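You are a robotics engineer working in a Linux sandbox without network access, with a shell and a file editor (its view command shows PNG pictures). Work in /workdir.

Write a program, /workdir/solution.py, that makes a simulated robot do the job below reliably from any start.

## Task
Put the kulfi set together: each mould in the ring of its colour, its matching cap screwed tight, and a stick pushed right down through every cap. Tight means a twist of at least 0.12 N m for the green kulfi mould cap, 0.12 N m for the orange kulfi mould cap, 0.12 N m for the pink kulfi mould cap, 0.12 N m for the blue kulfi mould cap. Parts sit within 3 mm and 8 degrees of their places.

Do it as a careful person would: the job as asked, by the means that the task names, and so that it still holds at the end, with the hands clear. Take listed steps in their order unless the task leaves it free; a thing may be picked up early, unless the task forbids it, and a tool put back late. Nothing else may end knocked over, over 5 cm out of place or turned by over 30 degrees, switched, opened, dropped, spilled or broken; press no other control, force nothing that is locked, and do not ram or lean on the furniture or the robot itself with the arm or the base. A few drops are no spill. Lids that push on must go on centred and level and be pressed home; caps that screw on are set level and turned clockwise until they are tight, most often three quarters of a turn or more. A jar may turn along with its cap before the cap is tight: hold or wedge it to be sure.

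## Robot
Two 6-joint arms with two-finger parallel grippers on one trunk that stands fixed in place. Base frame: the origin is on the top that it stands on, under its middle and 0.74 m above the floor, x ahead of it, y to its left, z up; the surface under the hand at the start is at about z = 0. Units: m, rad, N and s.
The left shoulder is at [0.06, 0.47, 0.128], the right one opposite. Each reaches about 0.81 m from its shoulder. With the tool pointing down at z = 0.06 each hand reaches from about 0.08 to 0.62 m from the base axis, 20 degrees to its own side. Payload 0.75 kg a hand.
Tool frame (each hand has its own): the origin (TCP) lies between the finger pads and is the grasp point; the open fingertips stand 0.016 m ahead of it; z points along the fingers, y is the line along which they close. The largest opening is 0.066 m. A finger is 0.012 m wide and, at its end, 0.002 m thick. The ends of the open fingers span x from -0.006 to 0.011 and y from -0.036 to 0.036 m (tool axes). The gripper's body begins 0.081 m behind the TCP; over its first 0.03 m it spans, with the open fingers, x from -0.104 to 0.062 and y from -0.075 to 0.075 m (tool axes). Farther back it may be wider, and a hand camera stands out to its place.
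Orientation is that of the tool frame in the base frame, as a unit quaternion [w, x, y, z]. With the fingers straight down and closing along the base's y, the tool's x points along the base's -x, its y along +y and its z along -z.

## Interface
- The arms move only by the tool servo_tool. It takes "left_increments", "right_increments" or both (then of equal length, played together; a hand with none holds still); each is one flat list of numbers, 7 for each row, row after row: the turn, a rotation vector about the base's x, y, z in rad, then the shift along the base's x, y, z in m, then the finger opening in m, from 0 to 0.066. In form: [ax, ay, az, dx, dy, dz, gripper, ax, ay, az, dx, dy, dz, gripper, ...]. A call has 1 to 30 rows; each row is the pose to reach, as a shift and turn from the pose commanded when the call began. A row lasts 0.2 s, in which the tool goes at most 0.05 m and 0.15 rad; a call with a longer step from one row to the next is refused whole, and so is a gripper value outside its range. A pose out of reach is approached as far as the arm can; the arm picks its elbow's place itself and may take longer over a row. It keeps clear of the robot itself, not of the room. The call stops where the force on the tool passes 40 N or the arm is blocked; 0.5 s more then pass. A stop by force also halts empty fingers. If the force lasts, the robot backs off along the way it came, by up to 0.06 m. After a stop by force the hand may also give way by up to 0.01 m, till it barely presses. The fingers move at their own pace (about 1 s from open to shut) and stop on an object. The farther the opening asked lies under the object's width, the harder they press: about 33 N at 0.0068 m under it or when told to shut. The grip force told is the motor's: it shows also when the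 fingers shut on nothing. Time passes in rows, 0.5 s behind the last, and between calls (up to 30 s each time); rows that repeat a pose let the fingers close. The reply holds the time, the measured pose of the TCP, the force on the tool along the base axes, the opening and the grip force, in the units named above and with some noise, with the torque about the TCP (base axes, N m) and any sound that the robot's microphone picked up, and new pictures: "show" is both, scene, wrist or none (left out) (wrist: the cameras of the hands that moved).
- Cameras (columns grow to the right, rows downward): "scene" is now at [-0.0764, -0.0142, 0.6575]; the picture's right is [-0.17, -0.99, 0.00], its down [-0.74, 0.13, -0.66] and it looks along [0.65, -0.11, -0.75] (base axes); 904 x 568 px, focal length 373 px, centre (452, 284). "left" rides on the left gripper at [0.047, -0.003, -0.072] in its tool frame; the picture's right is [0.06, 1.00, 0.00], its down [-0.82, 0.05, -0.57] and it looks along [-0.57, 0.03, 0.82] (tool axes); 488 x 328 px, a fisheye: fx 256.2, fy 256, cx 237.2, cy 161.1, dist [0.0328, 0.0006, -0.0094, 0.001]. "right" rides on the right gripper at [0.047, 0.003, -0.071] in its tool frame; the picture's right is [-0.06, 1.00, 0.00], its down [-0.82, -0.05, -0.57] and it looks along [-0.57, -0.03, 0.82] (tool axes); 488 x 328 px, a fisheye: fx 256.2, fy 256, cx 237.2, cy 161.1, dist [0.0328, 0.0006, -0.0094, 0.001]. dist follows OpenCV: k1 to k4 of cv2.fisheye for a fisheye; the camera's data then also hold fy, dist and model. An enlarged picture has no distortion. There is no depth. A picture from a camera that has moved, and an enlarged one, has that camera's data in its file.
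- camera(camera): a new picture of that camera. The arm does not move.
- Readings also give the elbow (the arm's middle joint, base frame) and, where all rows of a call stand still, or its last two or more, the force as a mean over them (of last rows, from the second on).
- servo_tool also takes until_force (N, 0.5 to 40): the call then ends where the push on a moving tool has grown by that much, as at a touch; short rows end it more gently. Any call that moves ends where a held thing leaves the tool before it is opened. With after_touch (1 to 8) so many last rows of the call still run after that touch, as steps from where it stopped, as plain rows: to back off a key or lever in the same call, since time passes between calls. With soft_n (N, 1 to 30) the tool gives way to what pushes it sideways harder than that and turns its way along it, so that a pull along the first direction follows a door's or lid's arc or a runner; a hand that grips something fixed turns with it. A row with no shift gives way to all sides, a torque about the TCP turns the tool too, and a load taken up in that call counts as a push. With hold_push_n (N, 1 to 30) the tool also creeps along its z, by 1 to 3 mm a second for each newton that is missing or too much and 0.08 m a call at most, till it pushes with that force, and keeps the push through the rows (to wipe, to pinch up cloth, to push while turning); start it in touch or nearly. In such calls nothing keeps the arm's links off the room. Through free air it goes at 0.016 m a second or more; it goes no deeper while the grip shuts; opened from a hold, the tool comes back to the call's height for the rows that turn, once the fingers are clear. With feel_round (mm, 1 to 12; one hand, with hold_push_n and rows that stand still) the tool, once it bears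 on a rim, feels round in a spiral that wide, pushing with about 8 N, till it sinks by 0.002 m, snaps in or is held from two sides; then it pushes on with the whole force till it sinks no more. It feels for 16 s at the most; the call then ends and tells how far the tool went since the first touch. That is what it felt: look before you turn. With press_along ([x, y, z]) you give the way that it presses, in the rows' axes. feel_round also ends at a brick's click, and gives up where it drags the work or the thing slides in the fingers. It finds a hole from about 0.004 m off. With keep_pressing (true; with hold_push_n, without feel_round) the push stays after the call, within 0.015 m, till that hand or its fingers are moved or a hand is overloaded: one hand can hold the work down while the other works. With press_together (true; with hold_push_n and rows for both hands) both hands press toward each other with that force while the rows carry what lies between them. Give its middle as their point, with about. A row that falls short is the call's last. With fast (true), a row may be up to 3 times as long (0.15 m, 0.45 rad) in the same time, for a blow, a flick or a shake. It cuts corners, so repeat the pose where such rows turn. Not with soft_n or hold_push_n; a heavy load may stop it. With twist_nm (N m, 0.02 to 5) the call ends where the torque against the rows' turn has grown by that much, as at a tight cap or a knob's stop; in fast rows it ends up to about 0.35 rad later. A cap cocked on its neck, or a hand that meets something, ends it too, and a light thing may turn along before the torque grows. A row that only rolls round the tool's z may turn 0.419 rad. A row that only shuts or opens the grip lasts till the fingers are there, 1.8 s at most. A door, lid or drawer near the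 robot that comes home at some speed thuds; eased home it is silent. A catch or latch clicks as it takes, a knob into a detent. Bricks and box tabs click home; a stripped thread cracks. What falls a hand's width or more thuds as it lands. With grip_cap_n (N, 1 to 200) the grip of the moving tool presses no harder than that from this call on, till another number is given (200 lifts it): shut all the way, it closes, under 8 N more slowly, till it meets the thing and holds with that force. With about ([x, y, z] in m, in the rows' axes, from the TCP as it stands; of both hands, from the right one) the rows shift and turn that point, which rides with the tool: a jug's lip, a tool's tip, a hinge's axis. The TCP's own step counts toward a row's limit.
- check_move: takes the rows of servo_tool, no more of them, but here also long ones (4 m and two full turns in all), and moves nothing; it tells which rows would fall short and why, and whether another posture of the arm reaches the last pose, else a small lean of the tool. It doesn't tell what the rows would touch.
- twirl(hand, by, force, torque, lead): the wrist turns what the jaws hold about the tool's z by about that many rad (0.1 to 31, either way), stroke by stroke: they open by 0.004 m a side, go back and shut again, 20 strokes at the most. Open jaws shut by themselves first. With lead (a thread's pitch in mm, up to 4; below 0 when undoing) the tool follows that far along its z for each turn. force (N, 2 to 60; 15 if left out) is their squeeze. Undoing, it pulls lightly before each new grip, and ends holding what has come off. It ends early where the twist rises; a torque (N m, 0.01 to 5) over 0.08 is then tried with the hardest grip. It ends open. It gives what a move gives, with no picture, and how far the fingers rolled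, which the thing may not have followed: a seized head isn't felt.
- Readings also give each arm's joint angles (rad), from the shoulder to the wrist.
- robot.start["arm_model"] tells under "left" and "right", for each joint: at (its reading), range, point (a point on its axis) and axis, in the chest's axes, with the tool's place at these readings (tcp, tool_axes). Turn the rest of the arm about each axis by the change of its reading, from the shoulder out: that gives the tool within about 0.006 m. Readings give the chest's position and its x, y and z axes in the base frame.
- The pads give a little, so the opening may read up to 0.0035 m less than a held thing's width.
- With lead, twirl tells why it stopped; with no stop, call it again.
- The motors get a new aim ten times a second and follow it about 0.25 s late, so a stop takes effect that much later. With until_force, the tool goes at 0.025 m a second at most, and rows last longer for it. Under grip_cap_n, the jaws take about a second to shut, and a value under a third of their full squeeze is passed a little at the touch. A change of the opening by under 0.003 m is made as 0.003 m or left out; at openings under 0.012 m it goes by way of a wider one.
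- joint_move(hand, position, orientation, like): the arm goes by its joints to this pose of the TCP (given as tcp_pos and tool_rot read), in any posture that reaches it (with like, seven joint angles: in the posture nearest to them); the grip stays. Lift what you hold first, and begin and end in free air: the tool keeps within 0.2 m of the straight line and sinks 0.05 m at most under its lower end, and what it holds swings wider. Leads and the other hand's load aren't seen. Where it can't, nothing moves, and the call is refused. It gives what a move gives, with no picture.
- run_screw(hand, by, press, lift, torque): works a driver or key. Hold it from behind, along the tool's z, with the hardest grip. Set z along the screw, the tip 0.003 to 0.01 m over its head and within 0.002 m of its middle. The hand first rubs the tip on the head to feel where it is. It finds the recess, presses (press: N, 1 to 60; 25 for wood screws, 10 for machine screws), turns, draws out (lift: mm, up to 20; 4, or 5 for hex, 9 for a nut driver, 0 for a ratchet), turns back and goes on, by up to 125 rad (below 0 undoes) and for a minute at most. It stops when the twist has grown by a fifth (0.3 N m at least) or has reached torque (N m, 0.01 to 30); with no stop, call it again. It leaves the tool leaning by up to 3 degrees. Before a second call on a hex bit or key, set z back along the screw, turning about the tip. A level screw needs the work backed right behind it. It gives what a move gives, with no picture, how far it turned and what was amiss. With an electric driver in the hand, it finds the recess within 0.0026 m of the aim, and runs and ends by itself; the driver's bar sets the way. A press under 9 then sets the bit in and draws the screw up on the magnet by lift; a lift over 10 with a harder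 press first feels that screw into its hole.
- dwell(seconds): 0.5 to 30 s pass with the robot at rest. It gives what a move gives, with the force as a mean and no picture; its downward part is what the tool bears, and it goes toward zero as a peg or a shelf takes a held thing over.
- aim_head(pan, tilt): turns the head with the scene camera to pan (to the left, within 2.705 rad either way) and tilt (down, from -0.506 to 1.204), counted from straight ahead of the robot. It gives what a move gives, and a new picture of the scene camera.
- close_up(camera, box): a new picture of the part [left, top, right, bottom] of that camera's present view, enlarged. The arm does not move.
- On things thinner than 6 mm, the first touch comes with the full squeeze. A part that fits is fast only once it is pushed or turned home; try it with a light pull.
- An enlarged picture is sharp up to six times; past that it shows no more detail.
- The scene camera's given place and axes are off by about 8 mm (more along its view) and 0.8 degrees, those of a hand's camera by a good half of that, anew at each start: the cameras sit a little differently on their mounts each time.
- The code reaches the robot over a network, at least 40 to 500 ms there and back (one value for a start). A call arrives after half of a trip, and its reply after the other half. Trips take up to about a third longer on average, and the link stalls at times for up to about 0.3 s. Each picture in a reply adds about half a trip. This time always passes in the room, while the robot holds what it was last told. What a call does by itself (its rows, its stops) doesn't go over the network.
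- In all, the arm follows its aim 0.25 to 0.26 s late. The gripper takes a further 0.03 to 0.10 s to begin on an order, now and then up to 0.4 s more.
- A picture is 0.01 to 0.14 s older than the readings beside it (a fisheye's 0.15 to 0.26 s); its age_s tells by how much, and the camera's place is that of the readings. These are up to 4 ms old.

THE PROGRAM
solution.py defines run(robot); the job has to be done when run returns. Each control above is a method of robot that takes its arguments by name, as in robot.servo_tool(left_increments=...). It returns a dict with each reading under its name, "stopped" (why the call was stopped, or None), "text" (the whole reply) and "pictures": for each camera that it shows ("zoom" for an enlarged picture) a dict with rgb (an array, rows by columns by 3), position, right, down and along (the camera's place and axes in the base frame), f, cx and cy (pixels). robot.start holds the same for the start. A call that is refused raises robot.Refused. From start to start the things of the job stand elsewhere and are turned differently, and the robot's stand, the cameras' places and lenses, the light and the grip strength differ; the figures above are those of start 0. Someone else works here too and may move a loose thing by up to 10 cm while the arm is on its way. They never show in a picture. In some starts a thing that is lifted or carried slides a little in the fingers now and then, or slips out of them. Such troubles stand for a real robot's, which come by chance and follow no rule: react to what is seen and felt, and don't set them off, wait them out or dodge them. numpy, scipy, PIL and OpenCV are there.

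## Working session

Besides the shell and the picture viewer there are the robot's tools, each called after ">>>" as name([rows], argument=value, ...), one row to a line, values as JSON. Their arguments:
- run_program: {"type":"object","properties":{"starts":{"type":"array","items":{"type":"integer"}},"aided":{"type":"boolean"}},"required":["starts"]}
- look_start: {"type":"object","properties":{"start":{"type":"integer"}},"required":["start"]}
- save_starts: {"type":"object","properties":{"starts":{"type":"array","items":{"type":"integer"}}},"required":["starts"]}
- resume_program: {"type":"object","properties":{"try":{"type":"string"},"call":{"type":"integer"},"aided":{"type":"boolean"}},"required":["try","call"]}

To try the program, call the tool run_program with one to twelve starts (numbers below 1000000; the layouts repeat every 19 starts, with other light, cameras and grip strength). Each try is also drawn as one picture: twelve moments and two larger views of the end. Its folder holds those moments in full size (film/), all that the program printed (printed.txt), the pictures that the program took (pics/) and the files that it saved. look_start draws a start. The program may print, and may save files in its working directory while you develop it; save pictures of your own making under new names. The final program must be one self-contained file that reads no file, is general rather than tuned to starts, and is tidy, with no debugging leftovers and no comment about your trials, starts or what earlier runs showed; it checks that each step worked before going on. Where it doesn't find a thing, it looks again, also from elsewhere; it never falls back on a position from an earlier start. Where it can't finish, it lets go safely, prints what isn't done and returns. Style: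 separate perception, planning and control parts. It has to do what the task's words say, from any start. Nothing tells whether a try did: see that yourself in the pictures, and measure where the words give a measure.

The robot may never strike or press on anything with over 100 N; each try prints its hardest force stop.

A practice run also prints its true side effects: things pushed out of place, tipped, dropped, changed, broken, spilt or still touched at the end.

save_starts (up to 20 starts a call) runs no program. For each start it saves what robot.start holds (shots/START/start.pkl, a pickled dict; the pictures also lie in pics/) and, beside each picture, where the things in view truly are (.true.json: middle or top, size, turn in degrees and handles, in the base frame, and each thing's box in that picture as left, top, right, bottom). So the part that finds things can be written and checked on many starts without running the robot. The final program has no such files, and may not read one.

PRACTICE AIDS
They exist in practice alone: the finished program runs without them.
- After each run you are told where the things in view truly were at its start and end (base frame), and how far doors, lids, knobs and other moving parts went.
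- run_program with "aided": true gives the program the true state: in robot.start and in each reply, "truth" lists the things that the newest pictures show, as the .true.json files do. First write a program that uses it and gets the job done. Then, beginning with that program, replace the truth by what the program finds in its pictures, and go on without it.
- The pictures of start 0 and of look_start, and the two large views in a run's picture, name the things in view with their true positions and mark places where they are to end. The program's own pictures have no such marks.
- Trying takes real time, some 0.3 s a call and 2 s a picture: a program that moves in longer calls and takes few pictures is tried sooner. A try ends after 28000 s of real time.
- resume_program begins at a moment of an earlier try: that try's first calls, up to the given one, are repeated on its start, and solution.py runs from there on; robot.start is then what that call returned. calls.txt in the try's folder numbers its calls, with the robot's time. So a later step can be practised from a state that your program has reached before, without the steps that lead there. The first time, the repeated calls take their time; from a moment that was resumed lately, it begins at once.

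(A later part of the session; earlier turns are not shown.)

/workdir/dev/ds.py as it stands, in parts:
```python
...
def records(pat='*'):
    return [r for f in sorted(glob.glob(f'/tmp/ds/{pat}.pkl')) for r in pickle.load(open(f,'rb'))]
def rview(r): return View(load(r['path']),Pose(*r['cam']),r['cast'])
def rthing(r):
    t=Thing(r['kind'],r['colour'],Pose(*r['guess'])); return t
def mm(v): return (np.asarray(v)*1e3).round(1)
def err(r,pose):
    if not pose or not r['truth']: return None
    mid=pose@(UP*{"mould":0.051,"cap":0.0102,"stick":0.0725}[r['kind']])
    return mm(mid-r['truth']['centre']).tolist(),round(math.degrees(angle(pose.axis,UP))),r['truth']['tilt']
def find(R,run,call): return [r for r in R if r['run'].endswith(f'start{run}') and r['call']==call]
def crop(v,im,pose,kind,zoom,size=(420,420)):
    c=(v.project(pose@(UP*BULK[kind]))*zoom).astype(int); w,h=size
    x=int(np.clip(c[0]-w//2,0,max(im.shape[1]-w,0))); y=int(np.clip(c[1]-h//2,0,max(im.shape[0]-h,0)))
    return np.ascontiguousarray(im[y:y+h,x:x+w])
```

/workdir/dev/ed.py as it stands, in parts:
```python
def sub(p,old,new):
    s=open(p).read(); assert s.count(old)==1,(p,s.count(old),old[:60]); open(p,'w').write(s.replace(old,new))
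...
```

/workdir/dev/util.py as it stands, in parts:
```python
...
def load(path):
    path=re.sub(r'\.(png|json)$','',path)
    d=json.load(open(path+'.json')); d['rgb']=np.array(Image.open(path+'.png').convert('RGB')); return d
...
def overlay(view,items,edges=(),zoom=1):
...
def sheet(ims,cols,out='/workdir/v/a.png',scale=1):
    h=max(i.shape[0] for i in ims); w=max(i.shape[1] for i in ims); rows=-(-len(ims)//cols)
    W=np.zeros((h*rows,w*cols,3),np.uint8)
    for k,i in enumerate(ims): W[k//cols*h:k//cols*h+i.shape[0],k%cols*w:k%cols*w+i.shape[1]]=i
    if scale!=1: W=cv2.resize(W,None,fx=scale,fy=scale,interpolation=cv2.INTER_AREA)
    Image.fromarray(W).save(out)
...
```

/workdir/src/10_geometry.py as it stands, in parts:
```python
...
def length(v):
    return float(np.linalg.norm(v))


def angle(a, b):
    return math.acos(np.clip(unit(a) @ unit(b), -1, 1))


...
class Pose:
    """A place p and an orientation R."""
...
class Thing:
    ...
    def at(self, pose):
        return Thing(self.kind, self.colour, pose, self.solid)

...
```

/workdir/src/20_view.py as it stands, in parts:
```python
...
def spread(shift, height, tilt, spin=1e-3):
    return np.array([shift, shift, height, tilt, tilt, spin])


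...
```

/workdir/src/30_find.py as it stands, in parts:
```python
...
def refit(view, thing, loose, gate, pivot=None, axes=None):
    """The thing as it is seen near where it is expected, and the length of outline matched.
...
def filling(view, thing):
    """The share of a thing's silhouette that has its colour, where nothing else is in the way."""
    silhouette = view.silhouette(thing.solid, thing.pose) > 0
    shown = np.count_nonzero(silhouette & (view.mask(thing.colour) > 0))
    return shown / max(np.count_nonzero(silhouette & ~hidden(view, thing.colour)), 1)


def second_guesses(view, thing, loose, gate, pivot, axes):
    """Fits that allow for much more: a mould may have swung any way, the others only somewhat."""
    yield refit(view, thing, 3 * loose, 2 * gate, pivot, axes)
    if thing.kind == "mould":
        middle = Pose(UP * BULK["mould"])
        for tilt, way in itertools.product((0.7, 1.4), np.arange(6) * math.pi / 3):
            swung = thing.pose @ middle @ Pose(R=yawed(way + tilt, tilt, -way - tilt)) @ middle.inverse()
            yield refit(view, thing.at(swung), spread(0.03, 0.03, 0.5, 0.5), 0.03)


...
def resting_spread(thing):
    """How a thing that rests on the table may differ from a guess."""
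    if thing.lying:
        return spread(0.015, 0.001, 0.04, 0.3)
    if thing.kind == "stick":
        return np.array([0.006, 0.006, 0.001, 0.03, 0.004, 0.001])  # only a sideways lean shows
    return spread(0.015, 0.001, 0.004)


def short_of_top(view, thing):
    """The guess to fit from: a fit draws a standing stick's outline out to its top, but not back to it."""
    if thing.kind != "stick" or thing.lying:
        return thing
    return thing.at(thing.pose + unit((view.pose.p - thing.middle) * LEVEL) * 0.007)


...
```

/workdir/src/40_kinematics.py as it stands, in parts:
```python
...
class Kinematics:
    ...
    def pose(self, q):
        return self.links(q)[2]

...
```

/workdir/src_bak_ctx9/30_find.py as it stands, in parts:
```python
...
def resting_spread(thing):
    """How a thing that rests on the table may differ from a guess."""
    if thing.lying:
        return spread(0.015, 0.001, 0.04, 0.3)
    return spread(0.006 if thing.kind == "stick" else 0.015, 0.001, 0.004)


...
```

```bash
cd /workdir && cat dev/hook.py dev/t1.py dev/ds.py dev/q3.py dev/q4.py dev/ed.py dev/m1.py
```

```text
# ---- dev instrumentation (not part of the final program) ----
import pickle, time
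np.set_printoptions(suppress=True,linewidth=220,precision=4)
LOG=[]; TRUTH={}
_call=Rig.call
def _logged(self,name,**k):
    r=_call(self,name,**k)
    self.time=r.get('time_s',getattr(self,'time',0))
    LOG.append((name,k,{a:b for a,b in r.items() if a!='pictures'},list(r.get('pictures',{})),{n:a.aim.copy() for n,a in self.arms.items()}))
    for t in r.get('truth') or []:
        if t['name']!='kulfi stick': TRUTH[t['name']]=t
    if r.get('truth'): TRUTH['sticks']=[t for t in r['truth'] if t['name']=='kulfi stick']
    extra=[l for l in r['text'].split('\n') if not l.startswith(('time_s','left_','right_','chest','head pan','left joints','right joints')) and 'times; it has' not in l and not l.startswith('stops so far')]
    if extra and extra!=['taken'] and name!='check_move': print('   #',len(LOG),name,extra)
    return r
Rig.call=_logged
def mm(v): return (np.asarray(v)*1e3).round(1)
def deg(v): return np.degrees(v).round(1)
def say(*a): print(f'#{len(LOG)}',*a)
def tname(t): return f'{t.colour} kulfi mould'+(' cap' if t.kind=='cap' else '')
def tmid(t): return t.pose@(UP*{"mould":0.051,"cap":0.0102,"stick":0.0725}[t.kind])
def terr(t):
    if t.kind=='stick': T=min(TRUTH.get('sticks',[]),key=lambda s:length(s['centre']-tmid(t)),default=None)
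    else: T=TRUTH.get(tname(t))
    return T and (mm(tmid(t)-T['centre']).tolist(),'tilt',float(deg(angle(t.pose.axis,UP*np.sign(t.pose.axis[2])))),T['tilt'])
def save(): pickle.dump(LOG,open('log.pkl','wb'))

# checkpoints for resume_program
class _P(pickle.Pickler):
    def persistent_id(self,o):
        if isinstance(o,type) and globals().get(o.__name__) is o: return o.__name__
        if o is ROBOT[0]: return 'ROBOT'
class _U(pickle.Unpickler):
    def persistent_load(self,n): return ROBOT[0] if n=='ROBOT' else globals()[n]
ROBOT=[None]
def checkpoint(j,name):
    ROBOT[0]=j.rig.robot; j.rig.reply=None; j.ncalls=len(LOG)
    _P(open(f'ck_{name}.pkl','wb')).dump((j,TRUTH)); say('checkpoint',name)
def restore(robot,path):
    ROBOT[0]=robot; j,T=_U(open(path,'rb')).load(); TRUTH.update(T); LOG.extend([None]*j.ncalls)
    for a in j.arms: a.__dict__.setdefault('friction',{1:a.FRICTION.copy(),-1:a.FRICTION.copy()})
    return j
def lead_est(a):
    K=a.kinematics; q=K.joints(a.reading); P=K.pose(q)
    J=np.stack([P.step_to(K.pose(q+1e-5*d))/1e-5 for d in np.eye(6)],1)
    return a.SAG-J.T@np.r_[a.force,a.torque]/a.STIFFNESS
def lead(a): return a.aim-a.kinematics.joints(a.reading)
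def _wrap(cls,name,after):
    f=getattr(cls,name)
    def g(self,*a,**k):
        r=f(self,*a,**k); after(self,r,*a); return r
    setattr(cls,name,g)
def lean_of(load): a=load.pose.axis; return round(math.degrees(math.atan2(-a[0],-a[2])),1),round(math.degrees(a[1]),1)
def padpt(load): return mm(load.pose@(UP*usual_spot(load.kind,0 if held_from_top(load) else 2).height))
_confirm=confirm
def confirm(views,thing,loose,gate,pivot=None,axes=np.eye(3)):
    r=_confirm(views,thing,loose,gate,pivot,axes)
    seen,sup=refit(views,thing,loose,gate,pivot,axes); v=views[0]; sil=v.silhouette(seen.solid,seen.pose)>0
    sh=np.count_nonzero(sil&(v.mask(thing.colour)>0))/max(1,np.count_nonzero(sil&~hidden(v,thing.colour)))
    say('  see',thing,'OK' if r else 'NO','moved',mm(seen.middle-thing.middle),'turn',deg(angle(seen.pose.axis,thing.pose.axis)),'sup %.2f share %.2f'%(sup,sh),'err',terr(seen) if TRUTH else '')
    return r
_wrap(Job,'check_load',lambda j,r,a,*x:say('  in hand',a.name,a.load,'pad',padpt(a.load),'lean',lean_of(a.load),'gap',a.gap))
_wrap(Job,'grasp',lambda j,r,a,*x:say('grasped',a.name,a.load,'pad',padpt(a.load),'lean',lean_of(a.load),'gap',a.gap,'q',a.joints.round(2),'lead',mm(lead(a)),'est',mm(lead_est(a))))
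_wrap(Job,'release',lambda j,r,a:say('released',a.name))
LAST=[np.zeros(3)]
def confirm_ring(view, stand, colour):
    guess = stand @ Pose(ring_offset(colour))
    fit = Fit([view], stand_parts(ring_offset(colour)), guess, spread(0.01, 0.002, 1e-4, 0.01), 0.008)
    paint = fit.pose @ rim_points([(0.0286, 0, 0.0286, 0)], 24)
    shown, covered = (np.nansum(sample(view, image, paint)) for image in (view.mask(colour), hidden(view, colour) * 1))
    r=fit.pose.p - guess.p; ok=fit.support > 0.045 and shown > 0.8 * (view.shows(paint).sum() - covered)
    say('  ring',colour,'OK' if ok else 'NO','shift',mm(r),'sup %.3f'%fit.support,shown,view.shows(paint).sum(),covered)
    if ok: LAST[0]=r
    return r if ok else None
def find_opening(view, guess, radius, within=0.009):
    steps = np.arange(-within, within, 0.0002)
    middles, circle = guess + level_grid(steps, steps), rim_points([(1, 0, 1, 0)])[:24]
    brightness, scores = view.rgb.mean(2), []
    for size in radius + np.array([-0.0004, 0, 0.0004]):
        rim, hollow = (sample(view, brightness, middles + circle * (size + way * 0.0007), 1) for way in (1, -1))
        scores.append(np.nansum(np.tanh(2 * (rim - hollow) / (rim + hollow + 0.02)), axis=1) / len(circle))
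    scores = np.max(scores, 0); r=middles[scores.argmax(), 0]
    say('  opening' if view.pose.p[2]<0.55 else '  headopening',radius,'score %.2f'%scores.max(),mm(r),mm(r-guess))
    return r if scores.max() > 0.22 else None
_fm=find_stack
def find_stack(view,c,*a):
    r=_fm(view,c,*a); say('  stack',c,r and {k:mm(v).tolist() for k,v in r.items()}); return r
def _smo(j,r,a,c):
    T=[TRUTH.get(c+' kulfi mould'+x) for x in (' cap','')]
    say('  mouth miss',mm(a.carried.pose.p-r),'true',all(T) and (mm(np.subtract(T[0]['centre'],T[1]['centre'])),T[0]['tilt'],T[1]['tilt']))
_wrap(Job,'centre_cap',_smo)
def st(a): return f"z {a.pose.p[2]*1e3:.1f} xy {mm(a.pose.p[:2])} q6 {a.joints[5]:.2f} F {a.force} T {a.torque} gap {a.gap}"
def _pre(cls,name,before):
    f=getattr(cls,name)
    def g(self,*a,**k):
        before(self,*a,**k); return f(self,*a,**k)
    setattr(cls,name,g)
_wrap(Arm,'trim',lambda a,r,*x:say('  trim',mm(r)))
_wrap(Arm,'press',lambda a,r,f:f and say('  press',f,st(a)))
_wrap(Arm,'sink',lambda a,r,f:say('  sink',mm(f),st(a),'tip',mm(a.carried.pose.p) if a.load else ''))
_wrap(Job,'twist_cap',lambda j,r,a,c,*x,**k:say('twisted',c,x,r,st(a)))
_wrap(Job,'thread_stick',lambda j,r,a,*x:say('threaded',mm(r),'tip',mm(a.carried.pose.p),st(a)))
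_pre(Job,'release',lambda j,a:say('releasing',a.load,mm(a.carried.pose.p),'tilt',deg(angle(a.carried.pose.axis,UP)),st(a)))
import traceback
T0=time.time(); LIMIT=8400
class Abort(BaseException): pass
BAD=[]; MAXBAD=6
def _guard(name):
    f=getattr(Job,name)
    def g(j,*a):
        if name.startswith('fit_'):
            say('==== DO',name,*a,'t',j.rig.time,'real',round(time.time()-T0)); save()
        if name=='survey':
            if time.time()>DEADLINE or len(BAD)>=MAXBAD: raise Abort
            checkpoint(j,str(len(LOG)))
        try: return f(j,*a)
        except Setback as e: BAD.append(1); say('(setback in)',name,traceback.extract_tb(e.__traceback__)[-1].name,[x.name for x in traceback.extract_tb(e.__traceback__) if x.name!='g']); raise
        except Exception:
            print('CRASH',traceback.format_exc()); BAD.extend([1]*3); raise Setback('crash')
    setattr(Job,name,g)
for _n in ('fit_mould','fit_cap','fit_stick','survey','withdraw','bring_within_reach'): _guard(_n)
def _sp(j,r,*x):
    w=j.world; say('parts',[t.colour[0]+t.kind[0]+('L' if t.lying else ('^' if t.pose.axis[2]>0 else 'v'))+'%d,%d'%tuple(mm(t.middle[:2])) for t in w.loose],'done',len(w.done),'fitted',len(w.fitted),'leaflet',w.leaflet and mm(w.leaflet.p),TRUTH.get('leaflet',{}).get('centre'),'block',w.block and mm(w.block.p))
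_wrap(Job,'search_parts',_sp)
_wrap(Job,'track_stand',lambda j,r:say('  stand',mm(j.world.stand.p),deg(math.atan2(j.world.stand.R[1,0],j.world.stand.R[0,0]))))
_wrap(Job,'calibrate',lambda j,r:say('calibrated',*[(a.name,deg(a.offsets),mm(a.mount.p)) for a in j.arms],mm(j.rig.scene_mount.p)))
_pre(Job,'drag_stand',lambda j,c,p:say('DRAG',c,mm(p)))
_pre(Job,'hand_over',lambda j,*x:say('handover'))
_pre(Job,'put_down',lambda j,a,r:say('put_down',mm(r.p)))
_pre(Job,'let_go',lambda j,a:say('LET GO',a.load))
_pre(Job,'withdraw',lambda j:say('withdraw'))
_run=run
def run(robot):
    try: _run(robot)
    except Abort: print('ABORTED')
    finally:
        save()
        print('\n'*2+'.'*2500)

# dev: exercise the tight picks by setting parts down on their side and switching the usual planners off once
_pu=Handler.pick_up; COUNT=Counter(); STAGE={}
def _staged_pick(self,kind,colour):
    COUNT[kind,colour]+=1; mode=STAGE.get((kind,colour)); n=COUNT[kind,colour]; g=globals()
    if mode=='lay' and n==1:
        _pu(self,kind,colour); arm=next(a for a in self.arms if a.load); say('STAGE lay',arm.load)
        keep=g['free_places']
        def near(world,thing):
            obs=world.obstacles(); rng=np.random.default_rng(len(LOG)); out=[]
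            for _ in range(400):
                p=(world.stand@np.array([rng.uniform(-0.26,0.26),rng.uniform(-0.14,0.14),0]))*LEVEL
                if obs.clearance(np.array([[*p[:2],0.03,0.02]]))>0.005: out.append(p)
            return out+keep(world,thing)
        g['free_places']=near
        try: self.let_go(arm)
        finally: g['free_places']=keep
        self.survey(); return
    if (mode=='lay' and n==2) or (mode=='tight' and n==1):
        keep=g['plan_pick'],g['plan_relay_pick']; g['plan_pick']=g['plan_relay_pick']=lambda *a:None
        saved=self.world.loose
        if kind=='stick' and mode=='lay' and any(t.kind=='stick' and t.lying for t in saved):
            _ptp=g['plan_tight_pick']; g['plan_tight_pick']=lambda arms,w,t,c:_ptp(arms,w,t,c) if t.lying else None
        else: _ptp=g['plan_tight_pick']
        say('STAGE tight',kind,colour)
        try: return _pu(self,kind,colour)
        finally: g['plan_pick'],g['plan_relay_pick']=keep; g['plan_tight_pick']=_ptp
    return _pu(self,kind,colour)
Handler.pick_up=_staged_pick
_pre(Job,'grasp',lambda j,a,t,tool,*x,**k:k.get('spot') and say('TIGHT',a.name,t,k['spot'],'tool lean',deg(angle(tool.axis,-UP)),'at',mm(t.middle)))
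MAXBAD=9
_run2=run
def run(robot):
    p=robot.start['pictures']['scene']['position']
    if not np.allclose(p,P132,atol=2e-4):
        rng=np.random.default_rng(int(abs(p[0]*1e4)+abs(p[1]*1e6))); cs=list(rng.permutation(COLOURS))
        STAGE.update({('mould',cs[0]):'lay',('mould',cs[1]):['lay','tight'][rng.integers(2)],('cap',cs[2]):['lay','tight'][rng.integers(2)],('stick',cs[3]):'lay'})
    print('STAGE',STAGE)
    _run2(robot)
P132=[-0.0938, -0.0111, 0.6383]
exec(open('/workdir/dev/w.py').read())
def records(pat='*'):
    return [r for f in sorted(glob.glob(f'/tmp/ds/{pat}.pkl')) for r in pickle.load(open(f,'rb'))]
def rview(r): return View(load(r['path']),Pose(*r['cam']),r['cast'])
def rthing(r):
    t=Thing(r['kind'],r['colour'],Pose(*r['guess'])); return t
def mm(v): return (np.asarray(v)*1e3).round(1)
def err(r,pose):
    if not pose or not r['truth']: return None
    mid=pose@(UP*{"mould":0.051,"cap":0.0102,"stick":0.0725}[r['kind']])
    return mm(mid-r['truth']['centre']).tolist(),round(math.degrees(angle(pose.axis,UP))),r['truth']['tilt']
def find(R,run,call): return [r for r in R if r['run'].endswith(f'start{run}') and r['call']==call]
def crop(v,im,pose,kind,zoom,size=(420,420)):
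    c=(v.project(pose@(UP*BULK[kind]))*zoom).astype(int); w,h=size
    x=int(np.clip(c[0]-w//2,0,max(im.shape[1]-w,0))); y=int(np.clip(c[1]-h//2,0,max(im.shape[0]-h,0)))
    return np.ascontiguousarray(im[y:y+h,x:x+w])
exec(open('/workdir/dev/ds.py').read())
part,parts=int(sys.argv[2]),int(sys.argv[3]); out=[]
for i,r in enumerate(records(sys.argv[1])):
    if i%parts!=part or (len(sys.argv)>4 and r['kind'] not in sys.argv[4]): continue
    v=rview(r); t=rthing(r); loose=r['loose']; t0=time.time()
    if r['caller']=='check_load' and r['gate']>0.01: continue
    if r['caller']=='grasp':
        if r['gate']==0.012: loose=resting_spread(t)
        t=short_of_top(v,t) if r['run'][:3]=='032' or 1 else t
    n=confirm(v,t,loose,r['gate'],r['pivot'],r['axes'] if r['caller']=='check_load' else None); r['new']=n and (n.p,n.R); r['dt']=time.time()-t0; out.append(r)
pickle.dump(out,open(f'/tmp/q3_{part}.pkl','wb'))
exec(open('/workdir/dev/ds.py').read())
R=sorted((r for p in (0,1) for r in pickle.load(open(f'/tmp/q3_{p}.pkl','rb'))),key=lambda r:(r['kind'],r['run'],r['call'])); n=0; CH=[]
for r in R:
    o,w=(r[k] and Pose(*r[k]) for k in ('old','new'))
    if not o and not w: continue
    b=UP*BULK[r['kind']]
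    if bool(o)!=bool(w) or length(o@b-w@b)>0.003 or angle(o.axis,w.axis)>0.06:
        n+=1; CH.append(r); print(len(CH)-1,r['run'],r['call'],r['kind'],r['caller'],'old',err(r,o),'new',err(r,w))
print(n,'of',len(R),'time mean',np.mean([r['dt'] for r in R]),'max',max(r['dt'] for r in R)); pickle.dump(CH,open('/tmp/changed.pkl','wb'))
def sub(p,old,new):
    s=open(p).read(); assert s.count(old)==1,(p,s.count(old),old[:60]); open(p,'w').write(s.replace(old,new))
def between(p,a,b,new):
    s=open(p).read(); i=s.index(a); k=s.index(b,i); open(p,'w').write(s[:i]+new+s[k:])
G,V,F,C,K,PL,CT,J=['/workdir/src/'+n+'.py' for n in '10_geometry 20_view 30_find 35_calibrate 40_kinematics 50_plans 60_control 70_job'.split()]
exec(open('/workdir/dev/w.py').read())
def hand_view(d,c,L=None,P=None):
    if L is None: L,P=run_log(d)
    cks=sorted(int(f.split('_')[-1][:-4]) for f in glob.glob(d+'/ck_*.pkl')); k=max([x for x in cks if x<=c] or [cks[0]])
    j=ck(f'{d}/ck_{k}.pkl'); r=L[c-1][2]; cam=L[c-1][1]['camera']
    for a in j.arms: a.take_readings(r if 'left_tcp_pos' in r else next(e[2] for e in L[c-1::-1] if 'left_tcp_pos' in e[2]))
    p=load(P[c])
    pose=stated_pose(p)@j.rig.scene_mount if cam=='scene' else j.rig.camera_pose(cam)
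    return j,View(p,pose,j.rig.casts[cam])
if __name__=='__main__':
    ims=[]
    for s,cs in ((145,(684,706,747)),(135,(758,750)),(143,(690,))):
        d=f'/workdir/runs/032_start{s}'; L,P=run_log(d)
        for c in cs:
            j,v=hand_view(d,c,L,P); x0=150
            im=overlay(v,[],['wood'],3)[:600,x0*3:x0*3+480]; ims.append(im)
            hue=np.clip((v.hsv[...,0]-10)/40,0,1)*(v.hsv[...,1]>0.2)
            ims.append(cv2.resize(cv2.applyColorMap(np.uint8(hue*255),cv2.COLORMAP_JET)[...,::-1],None,fx=3,fy=3,interpolation=0)[:600,x0*3:x0*3+480])
            print(s,c,j.rig.casts)
    sheet(ims,4,scale=0.8)
```

```bash
cd /workdir && cat dev/w.py dev/util.py && cat > dev/r1.py <<'EOF'
exec(open('/workdir/dev/ds.py').read())
R=records('032_start143*')
ims=[]
for c in (638,641):
    for r in find(R,143,c):
        v=rview(r); t=rthing(r); loose=resting_spread(t)
        g=short_of_top(v,t)
        print(c,'guess',mm(t.pose.p),err(r,t.pose),'old',err(r,r['old'] and Pose(*r['old'])))
        seen,sup=refit(v,g,loose,r['gate']); print(' first',err(r,seen.pose),sup,filling(v,seen))
        for s2,su in second_guesses(v,g,loose,r['gate'],None,None): print(' second',err(r,s2.pose),su,filling(v,s2))
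        l2=np.array([0.006,0.006,0.001,0.004,0.004,0.001]); s3,su=refit(v,g,l2,r['gate']); print(' oldspread',err(r,s3.pose),su,filling(v,s3))
        ims.append(overlay(v,[seen,s3],['wood'],2))
sheet(ims,2,scale=1)
EOF
python dev/r1.py
```

```text
import time
for f in sorted(__import__('glob').glob('/workdir/src/*.py'))+['/workdir/dev/util.py']: exec(open(f).read())
class FakeArm:
    def __init__(s,n): s.name=n; s.kinematics=Kinematics(1 if n=='left' else -1)
ARMS=[FakeArm('left'),FakeArm('right')]
def world_of(s):
    T=truth0(s); w=World(); st=T['kulfi stand']; w.stand=Pose([*st['centre'][:2],0.068],yawed(math.radians(st['yaw'])))
    if 'leaflet' in T: w.leaflet=Pose([*T['leaflet']['centre'][:2],0],yawed(math.radians(T['leaflet']['yaw']+90)))
    else: w.leaflet=Pose([st['centre'][0]+0.22,st['centre'][1],0])
    for c in COLOURS:
        w.loose.append(Thing('mould',c,resting_poses('mould')[0]+np.r_[T[f'{c} kulfi mould']['centre'][:2],0]))
        w.loose.append(Thing('cap',c,Pose(np.r_[T[f'{c} kulfi mould cap']['centre'][:2],0])))
    feet=np.array([np.r_[p[:2],0] for p in T['sticks']])
    for f in feet: w.loose.append(Thing('stick','wood',Pose(f+UP*0.006)))
    row=np.linalg.svd(feet-feet.mean(0))[2][0]; w.block=Pose(feet.mean(0),yawed(math.atan2(row[1],row[0])))
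    return w
def lean(load): a=load.pose.axis; return round(math.degrees(math.atan2(-a[0],-a[2])))
import json, pickle, glob, os, sys, re
from PIL import Image
np.set_printoptions(suppress=True,linewidth=200,precision=4)
def load(path):
    path=re.sub(r'\.(png|json)$','',path)
    d=json.load(open(path+'.json')); d['rgb']=np.array(Image.open(path+'.png').convert('RGB')); return d
def q2R(q): return Rotation.from_quat([q[1],q[2],q[3],q[0]]).as_matrix()
def truth0(s):
    T={}
    for c in ('scene','left','right'):
        for t in json.load(open(f'/workdir/shots/{s%19}/pics/000_{c}.true.json'))['things']:
            if t['name']=='kulfi stick': T.setdefault('sticks',set()).add(tuple(t['centre']))
            else: T[t['name']]=t
    return T
def overlay(view,items,edges=(),zoom=1):
    im=np.ascontiguousarray(np.clip(view.rgb*255,0,255).astype(np.uint8))
    im=cv2.resize(im,None,fx=zoom,fy=zoom,interpolation=cv2.INTER_CUBIC)
    for solid,pose in items:
        m=np.zeros(im.shape[:2],np.uint8)
        for piece in solid:
            px=(np.clip(view.project(pose@rim_points([piece],60)),-2000,3000)+0.5)*zoom-0.5
            cv2.fillConvexPoly(m,cv2.convexHull(np.int32(px*8)),1,shift=3)
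        cv2.drawContours(im,cv2.findContours(m,cv2.RETR_LIST,cv2.CHAIN_APPROX_NONE)[0],-1,(255,255,0),1)
    for c in edges:
        px=np.int32((view.project(view.pose.p+view.edges(c)[0])+0.5)*zoom); px=px[(px>=0).all(1)&(px<im.shape[1::-1]).all(1)]
        im[px[:,1],px[:,0]]=(0,255,255)
    return im
def sheet(ims,cols,out='/workdir/v/a.png',scale=1):
    h=max(i.shape[0] for i in ims); w=max(i.shape[1] for i in ims); rows=-(-len(ims)//cols)
    W=np.zeros((h*rows,w*cols,3),np.uint8)
    for k,i in enumerate(ims): W[k//cols*h:k//cols*h+i.shape[0],k%cols*w:k%cols*w+i.shape[1]]=i
    if scale!=1: W=cv2.resize(W,None,fx=scale,fy=scale,interpolation=cv2.INTER_AREA)
    Image.fromarray(W).save(out)
def run_log(d):
    """LOG and a map from call number to picture path"""
    L=pickle.load(open(d+'/log.pkl','rb'))
    files=sorted((f for f in glob.glob(d+'/pics/*.png') if not os.path.basename(f).startswith('000_')),key=lambda f:int(os.path.basename(f).split('_')[0]))
    idx=[i+1 for i,e in enumerate(L) if e and e[3]]
    assert len(files)==len(idx),(len(files),len(idx))
    return L,dict(zip(idx,files))
class _U(pickle.Unpickler):
    def persistent_load(self,n): return None if n=='ROBOT' else globals()[n]
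def ck(path): return _U(open(path,'rb')).load()[0]
def view_of(j,path):
    p=load(path); cam=os.path.basename(path).split('_')[1][:-4]
    if cam=='zoom':
        cam='scene' if p['rgb'].shape[1]>600 or p['position'][0]<0.0 else min(('left','right'),key=lambda n:abs(p['position'][1]-(0.1 if n=='left' else -0.1)))
    return p,cam
638 guess [ 185.  -140.2    6. ] ([0.1, -1.7, -0.5], 1, 2) old ([-1.0, -3.4, 0.2], 2, 2)
 first ([-3.2, -3.8, -0.2], 5, 2) 0.024446924513668398 1.0
 second ([-1.7, 6.9, 1.8], 6, 2) 0.027323033279982326 1.0
 oldspread ([-1.0, -3.4, 0.2], 2, 2) 0.08196909983994698 0.9946380697050938Traceback (most recent call last):
  File "/workdir/dev/r1.py", line 12, in <module>
    ims.append(overlay(v,[seen,s3],['wood'],2))
               ~~~~~~~^^^^^^^^^^^^^^^^^^^^^^^^
  File "<string>", line 18, in overlay
TypeError: cannot unpack non-iterable Thing object
```

```bash
cd /workdir && sed -i 's/overlay(v,\[seen,s3\]/overlay(v,[(x.solid,x.pose) for x in (seen,s3)]/' dev/r1.py && python dev/r1.py
```

```text
638 guess [ 185.  -140.2    6. ] ([0.1, -1.7, -0.5], 1, 2) old ([-1.0, -3.4, 0.2], 2, 2)
 first ([-3.2, -3.8, -0.2], 5, 2) 0.024446924513668398 1.0
 second ([-1.7, 6.9, 1.8], 6, 2) 0.027323033279982326 1.0
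 oldspread ([-1.0, -3.4, 0.2], 2, 2) 0.08196909983994698 0.9946380697050938
641 guess [ 182.7 -141.3    6.7] ([-1.0, -3.4, 0.2], 2, 2) old ([-1.4, -2.8, -0.4], 2, 2)
 first ([-6.6, -7.5, -0.6], 4, 2) 0.04613851996885847 0.9794967381174278
 second ([-4.9, -9.1, 8.9], 4, 2) 0.03035428945319636 1.0
 oldspread ([-1.4, -2.8, -0.4], 2, 2) 0.09470538309397264 0.9591503267973857
```

View /workdir/v/a.png

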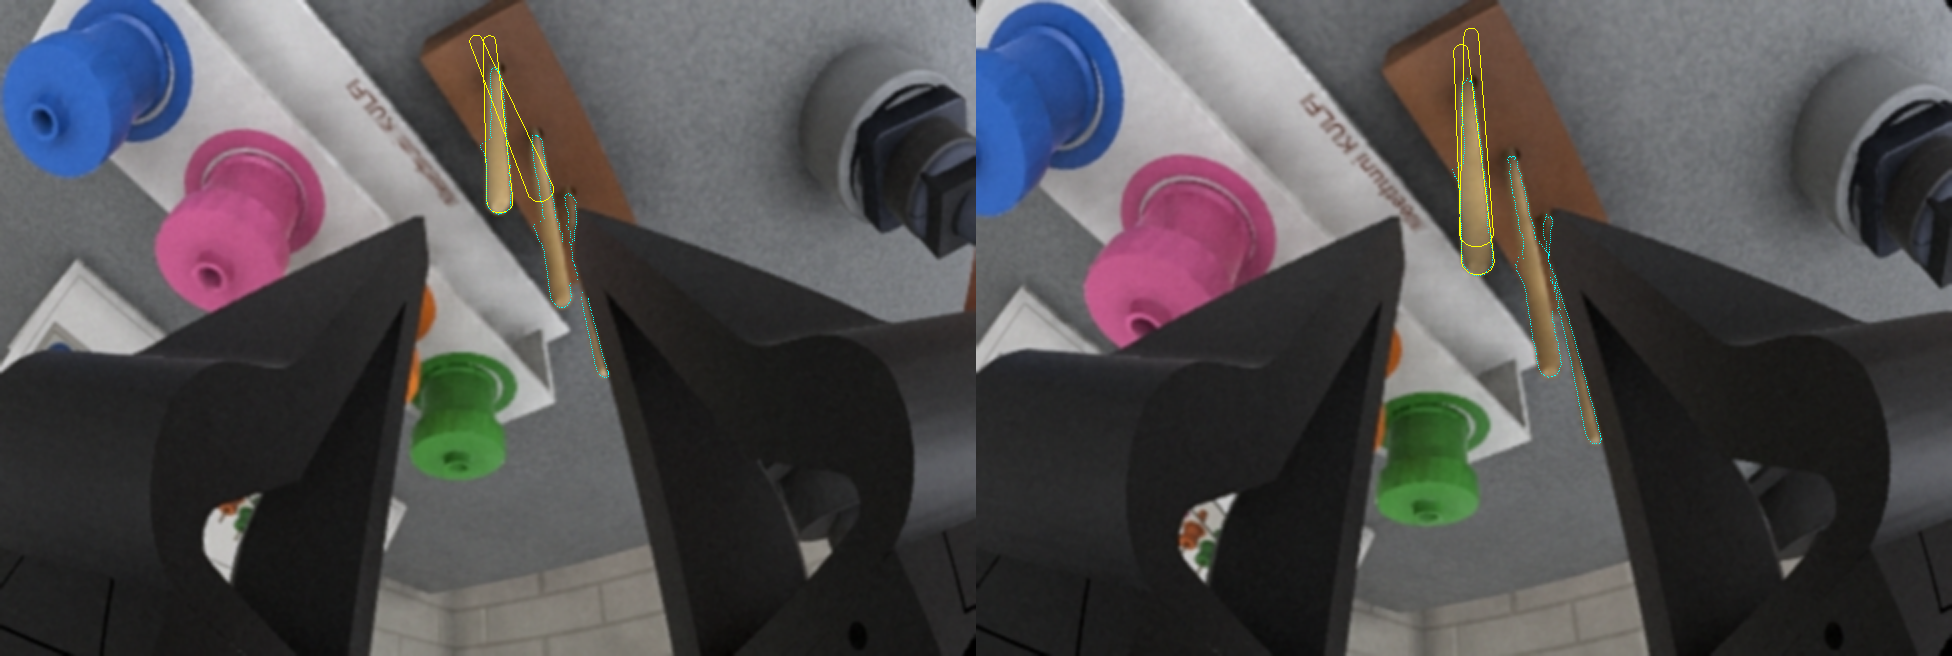

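```bash
cd /workdir && cat > /tmp/e.py <<'EOF'
exec(open('/workdir/dev/ed.py').read())
sub(F,'''    if thing.kind == "stick":
        return np.array([0.006, 0.006, 0.001, 0.03, 0.004, 0.001])  # only a sideways lean shows
    return spread(0.015, 0.001, 0.004)
''','''    return spread(0.006 if thing.kind == "stick" else 0.015, 0.001, 0.004)
''')
sub(F,'''    """Fits that allow for much more: a mould may have swung any way, the others only somewhat."""
    yield refit(view, thing, 3 * loose, 2 * gate, pivot, axes)
''','''    """Fits that allow for much more: a stick may lean sideways, and a mould may have swung any way."""
    yield refit(view, thing, 3 * loose, 2 * gate, pivot, axes)
    if thing.kind == "stick":
        yield refit(view, thing, np.maximum(loose, [0, 0, 0, 0.03, 0, 0]), gate, pivot, axes)
''')
EOF
python /tmp/e.py; grep -n "def resting_spread" -A8 src_bak_ctx9/30_find.py; (python dev/q3.py '0[23][28]*' 0 2 stick & python dev/q3.py '0[23][28]*' 1 2 stick; wait); python dev/q4.py
```

```text
131:def resting_spread(thing):
132-    """How a thing that rests on the table may differ from a guess."""
133-    if thing.lying:
134-        return spread(0.015, 0.001, 0.04, 0.3)
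135-    return spread(0.006 if thing.kind == "stick" else 0.015, 0.001, 0.004)
136-
137-
138-def short_of_top(view, thing):
139-    """The guess to fit from: a fit draws a standing stick's outline out to its top, but not back to it."""
0 028_start81 717 stick grasp old ([3.5, -1.2, 0.5], 3, 5) new ([-0.3, 0.5, 0.2], 5, 5)
1 028_start81 720 stick grasp old ([2.4, -1.2, 1.0], 3, 5) new ([0.0, 2.1, -1.1], 5, 5)
2 028_start93 628 stick grasp old ([-1.4, -0.8, 0.1], 1, 2) new ([0.3, 2.3, -3.9], 3, 2)
3 032_start143 690 stick check_load old None new ([0.4, -1.5, 0.5], 45, 45)
4 032_start145 603 stick grasp old ([0.1, -2.5, 0.9], 1, 4) new ([-3.8, -2.3, -1.1], 4, 4)
5 032_start145 641 stick grasp old ([0.6, -4.5, 0.8], 1, 4) new ([-1.4, -7.7, -2.0], 3, 4)
6 032_start145 644 stick grasp old ([-0.9, -4.7, 1.1], 1, 4) new ([-1.3, -8.0, -1.5], 3, 4)
7 032_start145 684 stick grasp old None new ([0.5, 1.8, -0.9], 3, 4)
8 032_start145 695 stick grasp old None new ([0.6, 1.4, -1.0], 3, 4)
9 032_start145 747 stick grasp old None new ([-3.7, -1.5, -5.2], 4, 4)
10 032_start145 758 stick grasp old ([1.7, -4.6, 1.1], 1, 4) new ([-2.8, -2.4, -3.2], 4, 4)
11 032_start145 761 stick grasp old ([1.3, -4.6, 1.8], 2, 4) new ([-2.0, -3.0, -1.3], 4, 4)
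12 of 451 time mean 0.06679345393127983 max 0.16878938674926758
```

```bash
cd /workdir && cat > dev/r2.py <<'EOF'
exec(open('/workdir/dev/ds.py').read())
CH=pickle.load(open('/tmp/changed.pkl','rb')); ims=[]
for i in map(int,sys.argv[1:]):
    r=CH[i]; v=rview(r); t=rthing(r)
    for k in ('old','new'):
        p=r[k] and Pose(*r[k])
        im=overlay(v,[(t.solid,p)] if p else [],[],3)
        ims.append(crop(v,im,t.pose,r['kind'],3,(360,520)))
sheet(ims,4 if len(ims)<=4 else 6,scale=0.9)
EOF
python dev/r2.py 2 5 6 4 10 11
```

```text
(no output)
```

View /workdir/v/a.png

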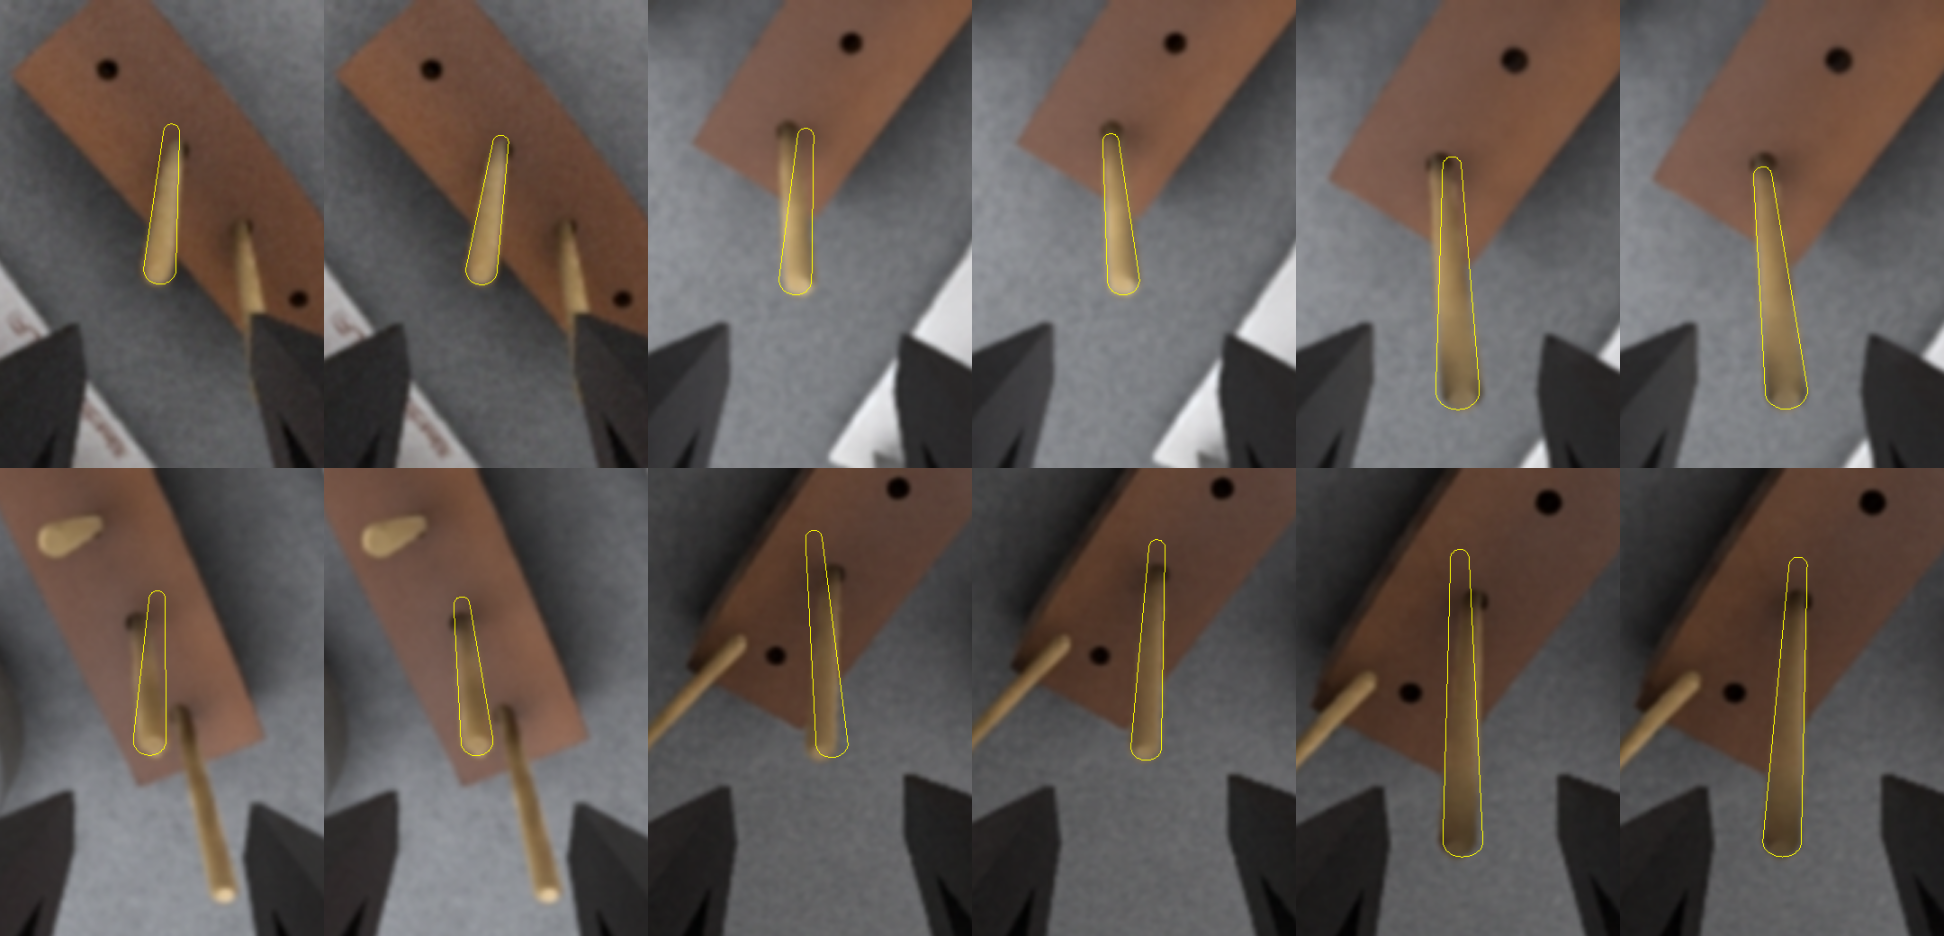

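```bash
cd /workdir && cat dev/slips.py; cat > dev/r3.py <<'EOF'
exec(open('/workdir/dev/ds.py').read())
R=[r for r in records('0[23][28]*') if r['caller']=='grasp' and r['old']]
from collections import defaultdict
D=defaultdict(list)
for r in R:
    t=rthing(r); s=t.at(Pose(*r['old']))
    D[r['kind'],t.lying,r['gate']].append((length(s.middle-t.middle)*1e3,math.degrees(angle(s.pose.axis,t.pose.axis))))
for k,v in sorted(D.items()):
    v=np.array(v); print(k,len(v),np.percentile(v,[50,90,99,100],axis=0).T.round(1).tolist())
EOF
python dev/r3.py; grep -h -o "Setback: .*" runs/0[2-3]*/printed.txt | sed -E 's/(green|orange|pink|blue) //g' | sort | uniq -c | sort -rn | head -30; ls runs | sed 's/_.*//' | uniq -c | tail -14
```

```text
import pickle,glob,numpy as np,re
np.set_printoptions(suppress=True,precision=3,linewidth=200)
for d in sorted(glob.glob('runs/02[5-8]_*')):
    try: L=pickle.load(open(d+'/log.pkl','rb'))
    except Exception as e: continue
    txt=open(d+'/printed.txt').read().split('\n')
    for i,e in enumerate(L):
        if e and e[2].get('stopped') and 'held thing left' in e[2]['stopped']:
            h='left' if 'left hand' in e[2]['stopped'] else 'right'
            lines=[l for l in txt if l.startswith('#') and re.match(r'#\d+ ',l) and int(l[1:].split()[0])<=i+1]
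            held=[l for l in lines if 'in hand' in l or 'grasped' in l][-1]
            do=[l for l in lines if 'DO' in l][-1]
            after=[l for l in txt if re.match(r'#\d+ parts',l) and int(l[1:].split()[0])>i+1][:1]
            before=[l for l in lines if ' parts ' in l][-1:]
            print(d,i+1,'t',e[2]['time_s'],h,np.array(e[2][h+'_tcp_pos']),do[:40]); print('    ',held[:110])
            if after:
                a=set(re.findall(r"'(\S+?)'",after[0].split(']')[0])); b=set(re.findall(r"'(\S+?)'",before[0].split(']')[0]))
                def pos(s): m=re.match(r'(...)(-?\d+),(-?\d+)',s); return m[1],int(m[2]),int(m[3])
                print('     new',[x for x in a if not any(pos(x)[0]==pos(y)[0] and abs(pos(x)[1]-pos(y)[1])+abs(pos(x)[2]-pos(y)[2])<12 for y in b)],[l for l in lines if ' stand ' in l][-1:])
('cap', np.False_, 0.012) 259 [[1.7, 4.0, 7.5, 19.9], [0.1, 0.1, 0.2, 0.2]]
('mould', np.False_, 0.012) 212 [[0.8, 2.9, 5.5, 10.1], [0.3, 0.7, 1.0, 1.1]]
('mould', np.False_, 0.02) 28 [[2.8, 6.9, 10.9, 12.2], [1.2, 2.7, 3.3, 3.4]]
('mould', np.True_, 0.012) 12 [[2.9, 7.4, 15.3, 16.3], [5.3, 11.9, 27.8, 29.8]]
('mould', np.True_, 0.02) 132 [[3.3, 8.8, 12.2, 27.5], [1.0, 2.2, 4.3, 4.9]]
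('stick', np.False_, 0.012) 154 [[1.5, 2.8, 4.5, 10.1], [0.5, 1.3, 1.7, 1.9]]
('stick', np.False_, 0.02) 12 [[3.5, 6.5, 6.9, 7.0], [0.8, 1.9, 3.3, 3.5]]
('stick', np.True_, 0.012) 25 [[3.5, 8.7, 12.4, 13.0], [1.3, 8.2, 13.0, 13.9]]
     53 Setback: the fingers missed the mould
     38 Setback: the cap has tipped in the fingers
     21 Setback: the right arm fell short
     21 Setback: the mould is not seen to be home
     19 Setback: the cap is not seen to be home
     17 Setback: the stick is not where it was
     17 Setback: the mould does not get to the ring
     17 Setback: the cap is not where it was
     14 Setback: there is no way to get the mould to its ring
     12 Setback: the mouth of the mould is not in its place
      9 Setback: no stick for the ring is to be seen
      8 Setback: the stick is not seen to be home
      7 Setback: there is no way to get the cap to its ring
      7 Setback: the fingers missed the stick
      4 Setback: the mould is not where it was
      3 Setback: the cap is not in the hand as it was
      3 Setback: stopped in row 1 (right hand): the held thing left the tool; the commanded pose is now the measured one
      2 Setback: the stick is not in the hand as it was
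      2 Setback: stopped in row 6 (right hand): the held thing left the tool; the commanded pose is now the measured one
      2 Setback: stopped in row 6 (left hand): the held thing left the tool; the commanded pose is now the measured one
      1 Setback: there is no way to get the stick to its ring
      1 Setback: the mould is not in the hand as it was
      1 Setback: the left arm fell short
      1 Setback: the hand does not come clear of the cap
      1 Setback: the fingers missed the cap
      1 Setback: stopped in row 9 (right hand): the held thing left the tool; the commanded pose is now the measured one
      1 Setback: stopped in row 8 (right hand): the force on the tool passed its limit at 40 N (the readings are from after the stop); the commanded pose is now the measured one
      1 Setback: stopped in row 8 (left hand): the arm was blocked (upper arm on something outside); the commanded pose is now the measured one
      1 Setback: stopped in row 7 (right hand): the held thing left the tool; the commanded pose is now the measured one
      1 Setback: stopped in row 7 (left hand): the held thing left the tool; the commanded pose is now the measured one
      1 019
      1 020
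      1 021
      1 022
      1 023
      1 024
      1 025
     12 026
     12 027
     12 028
      1 029
     12 030
      1 031
      8 032
```

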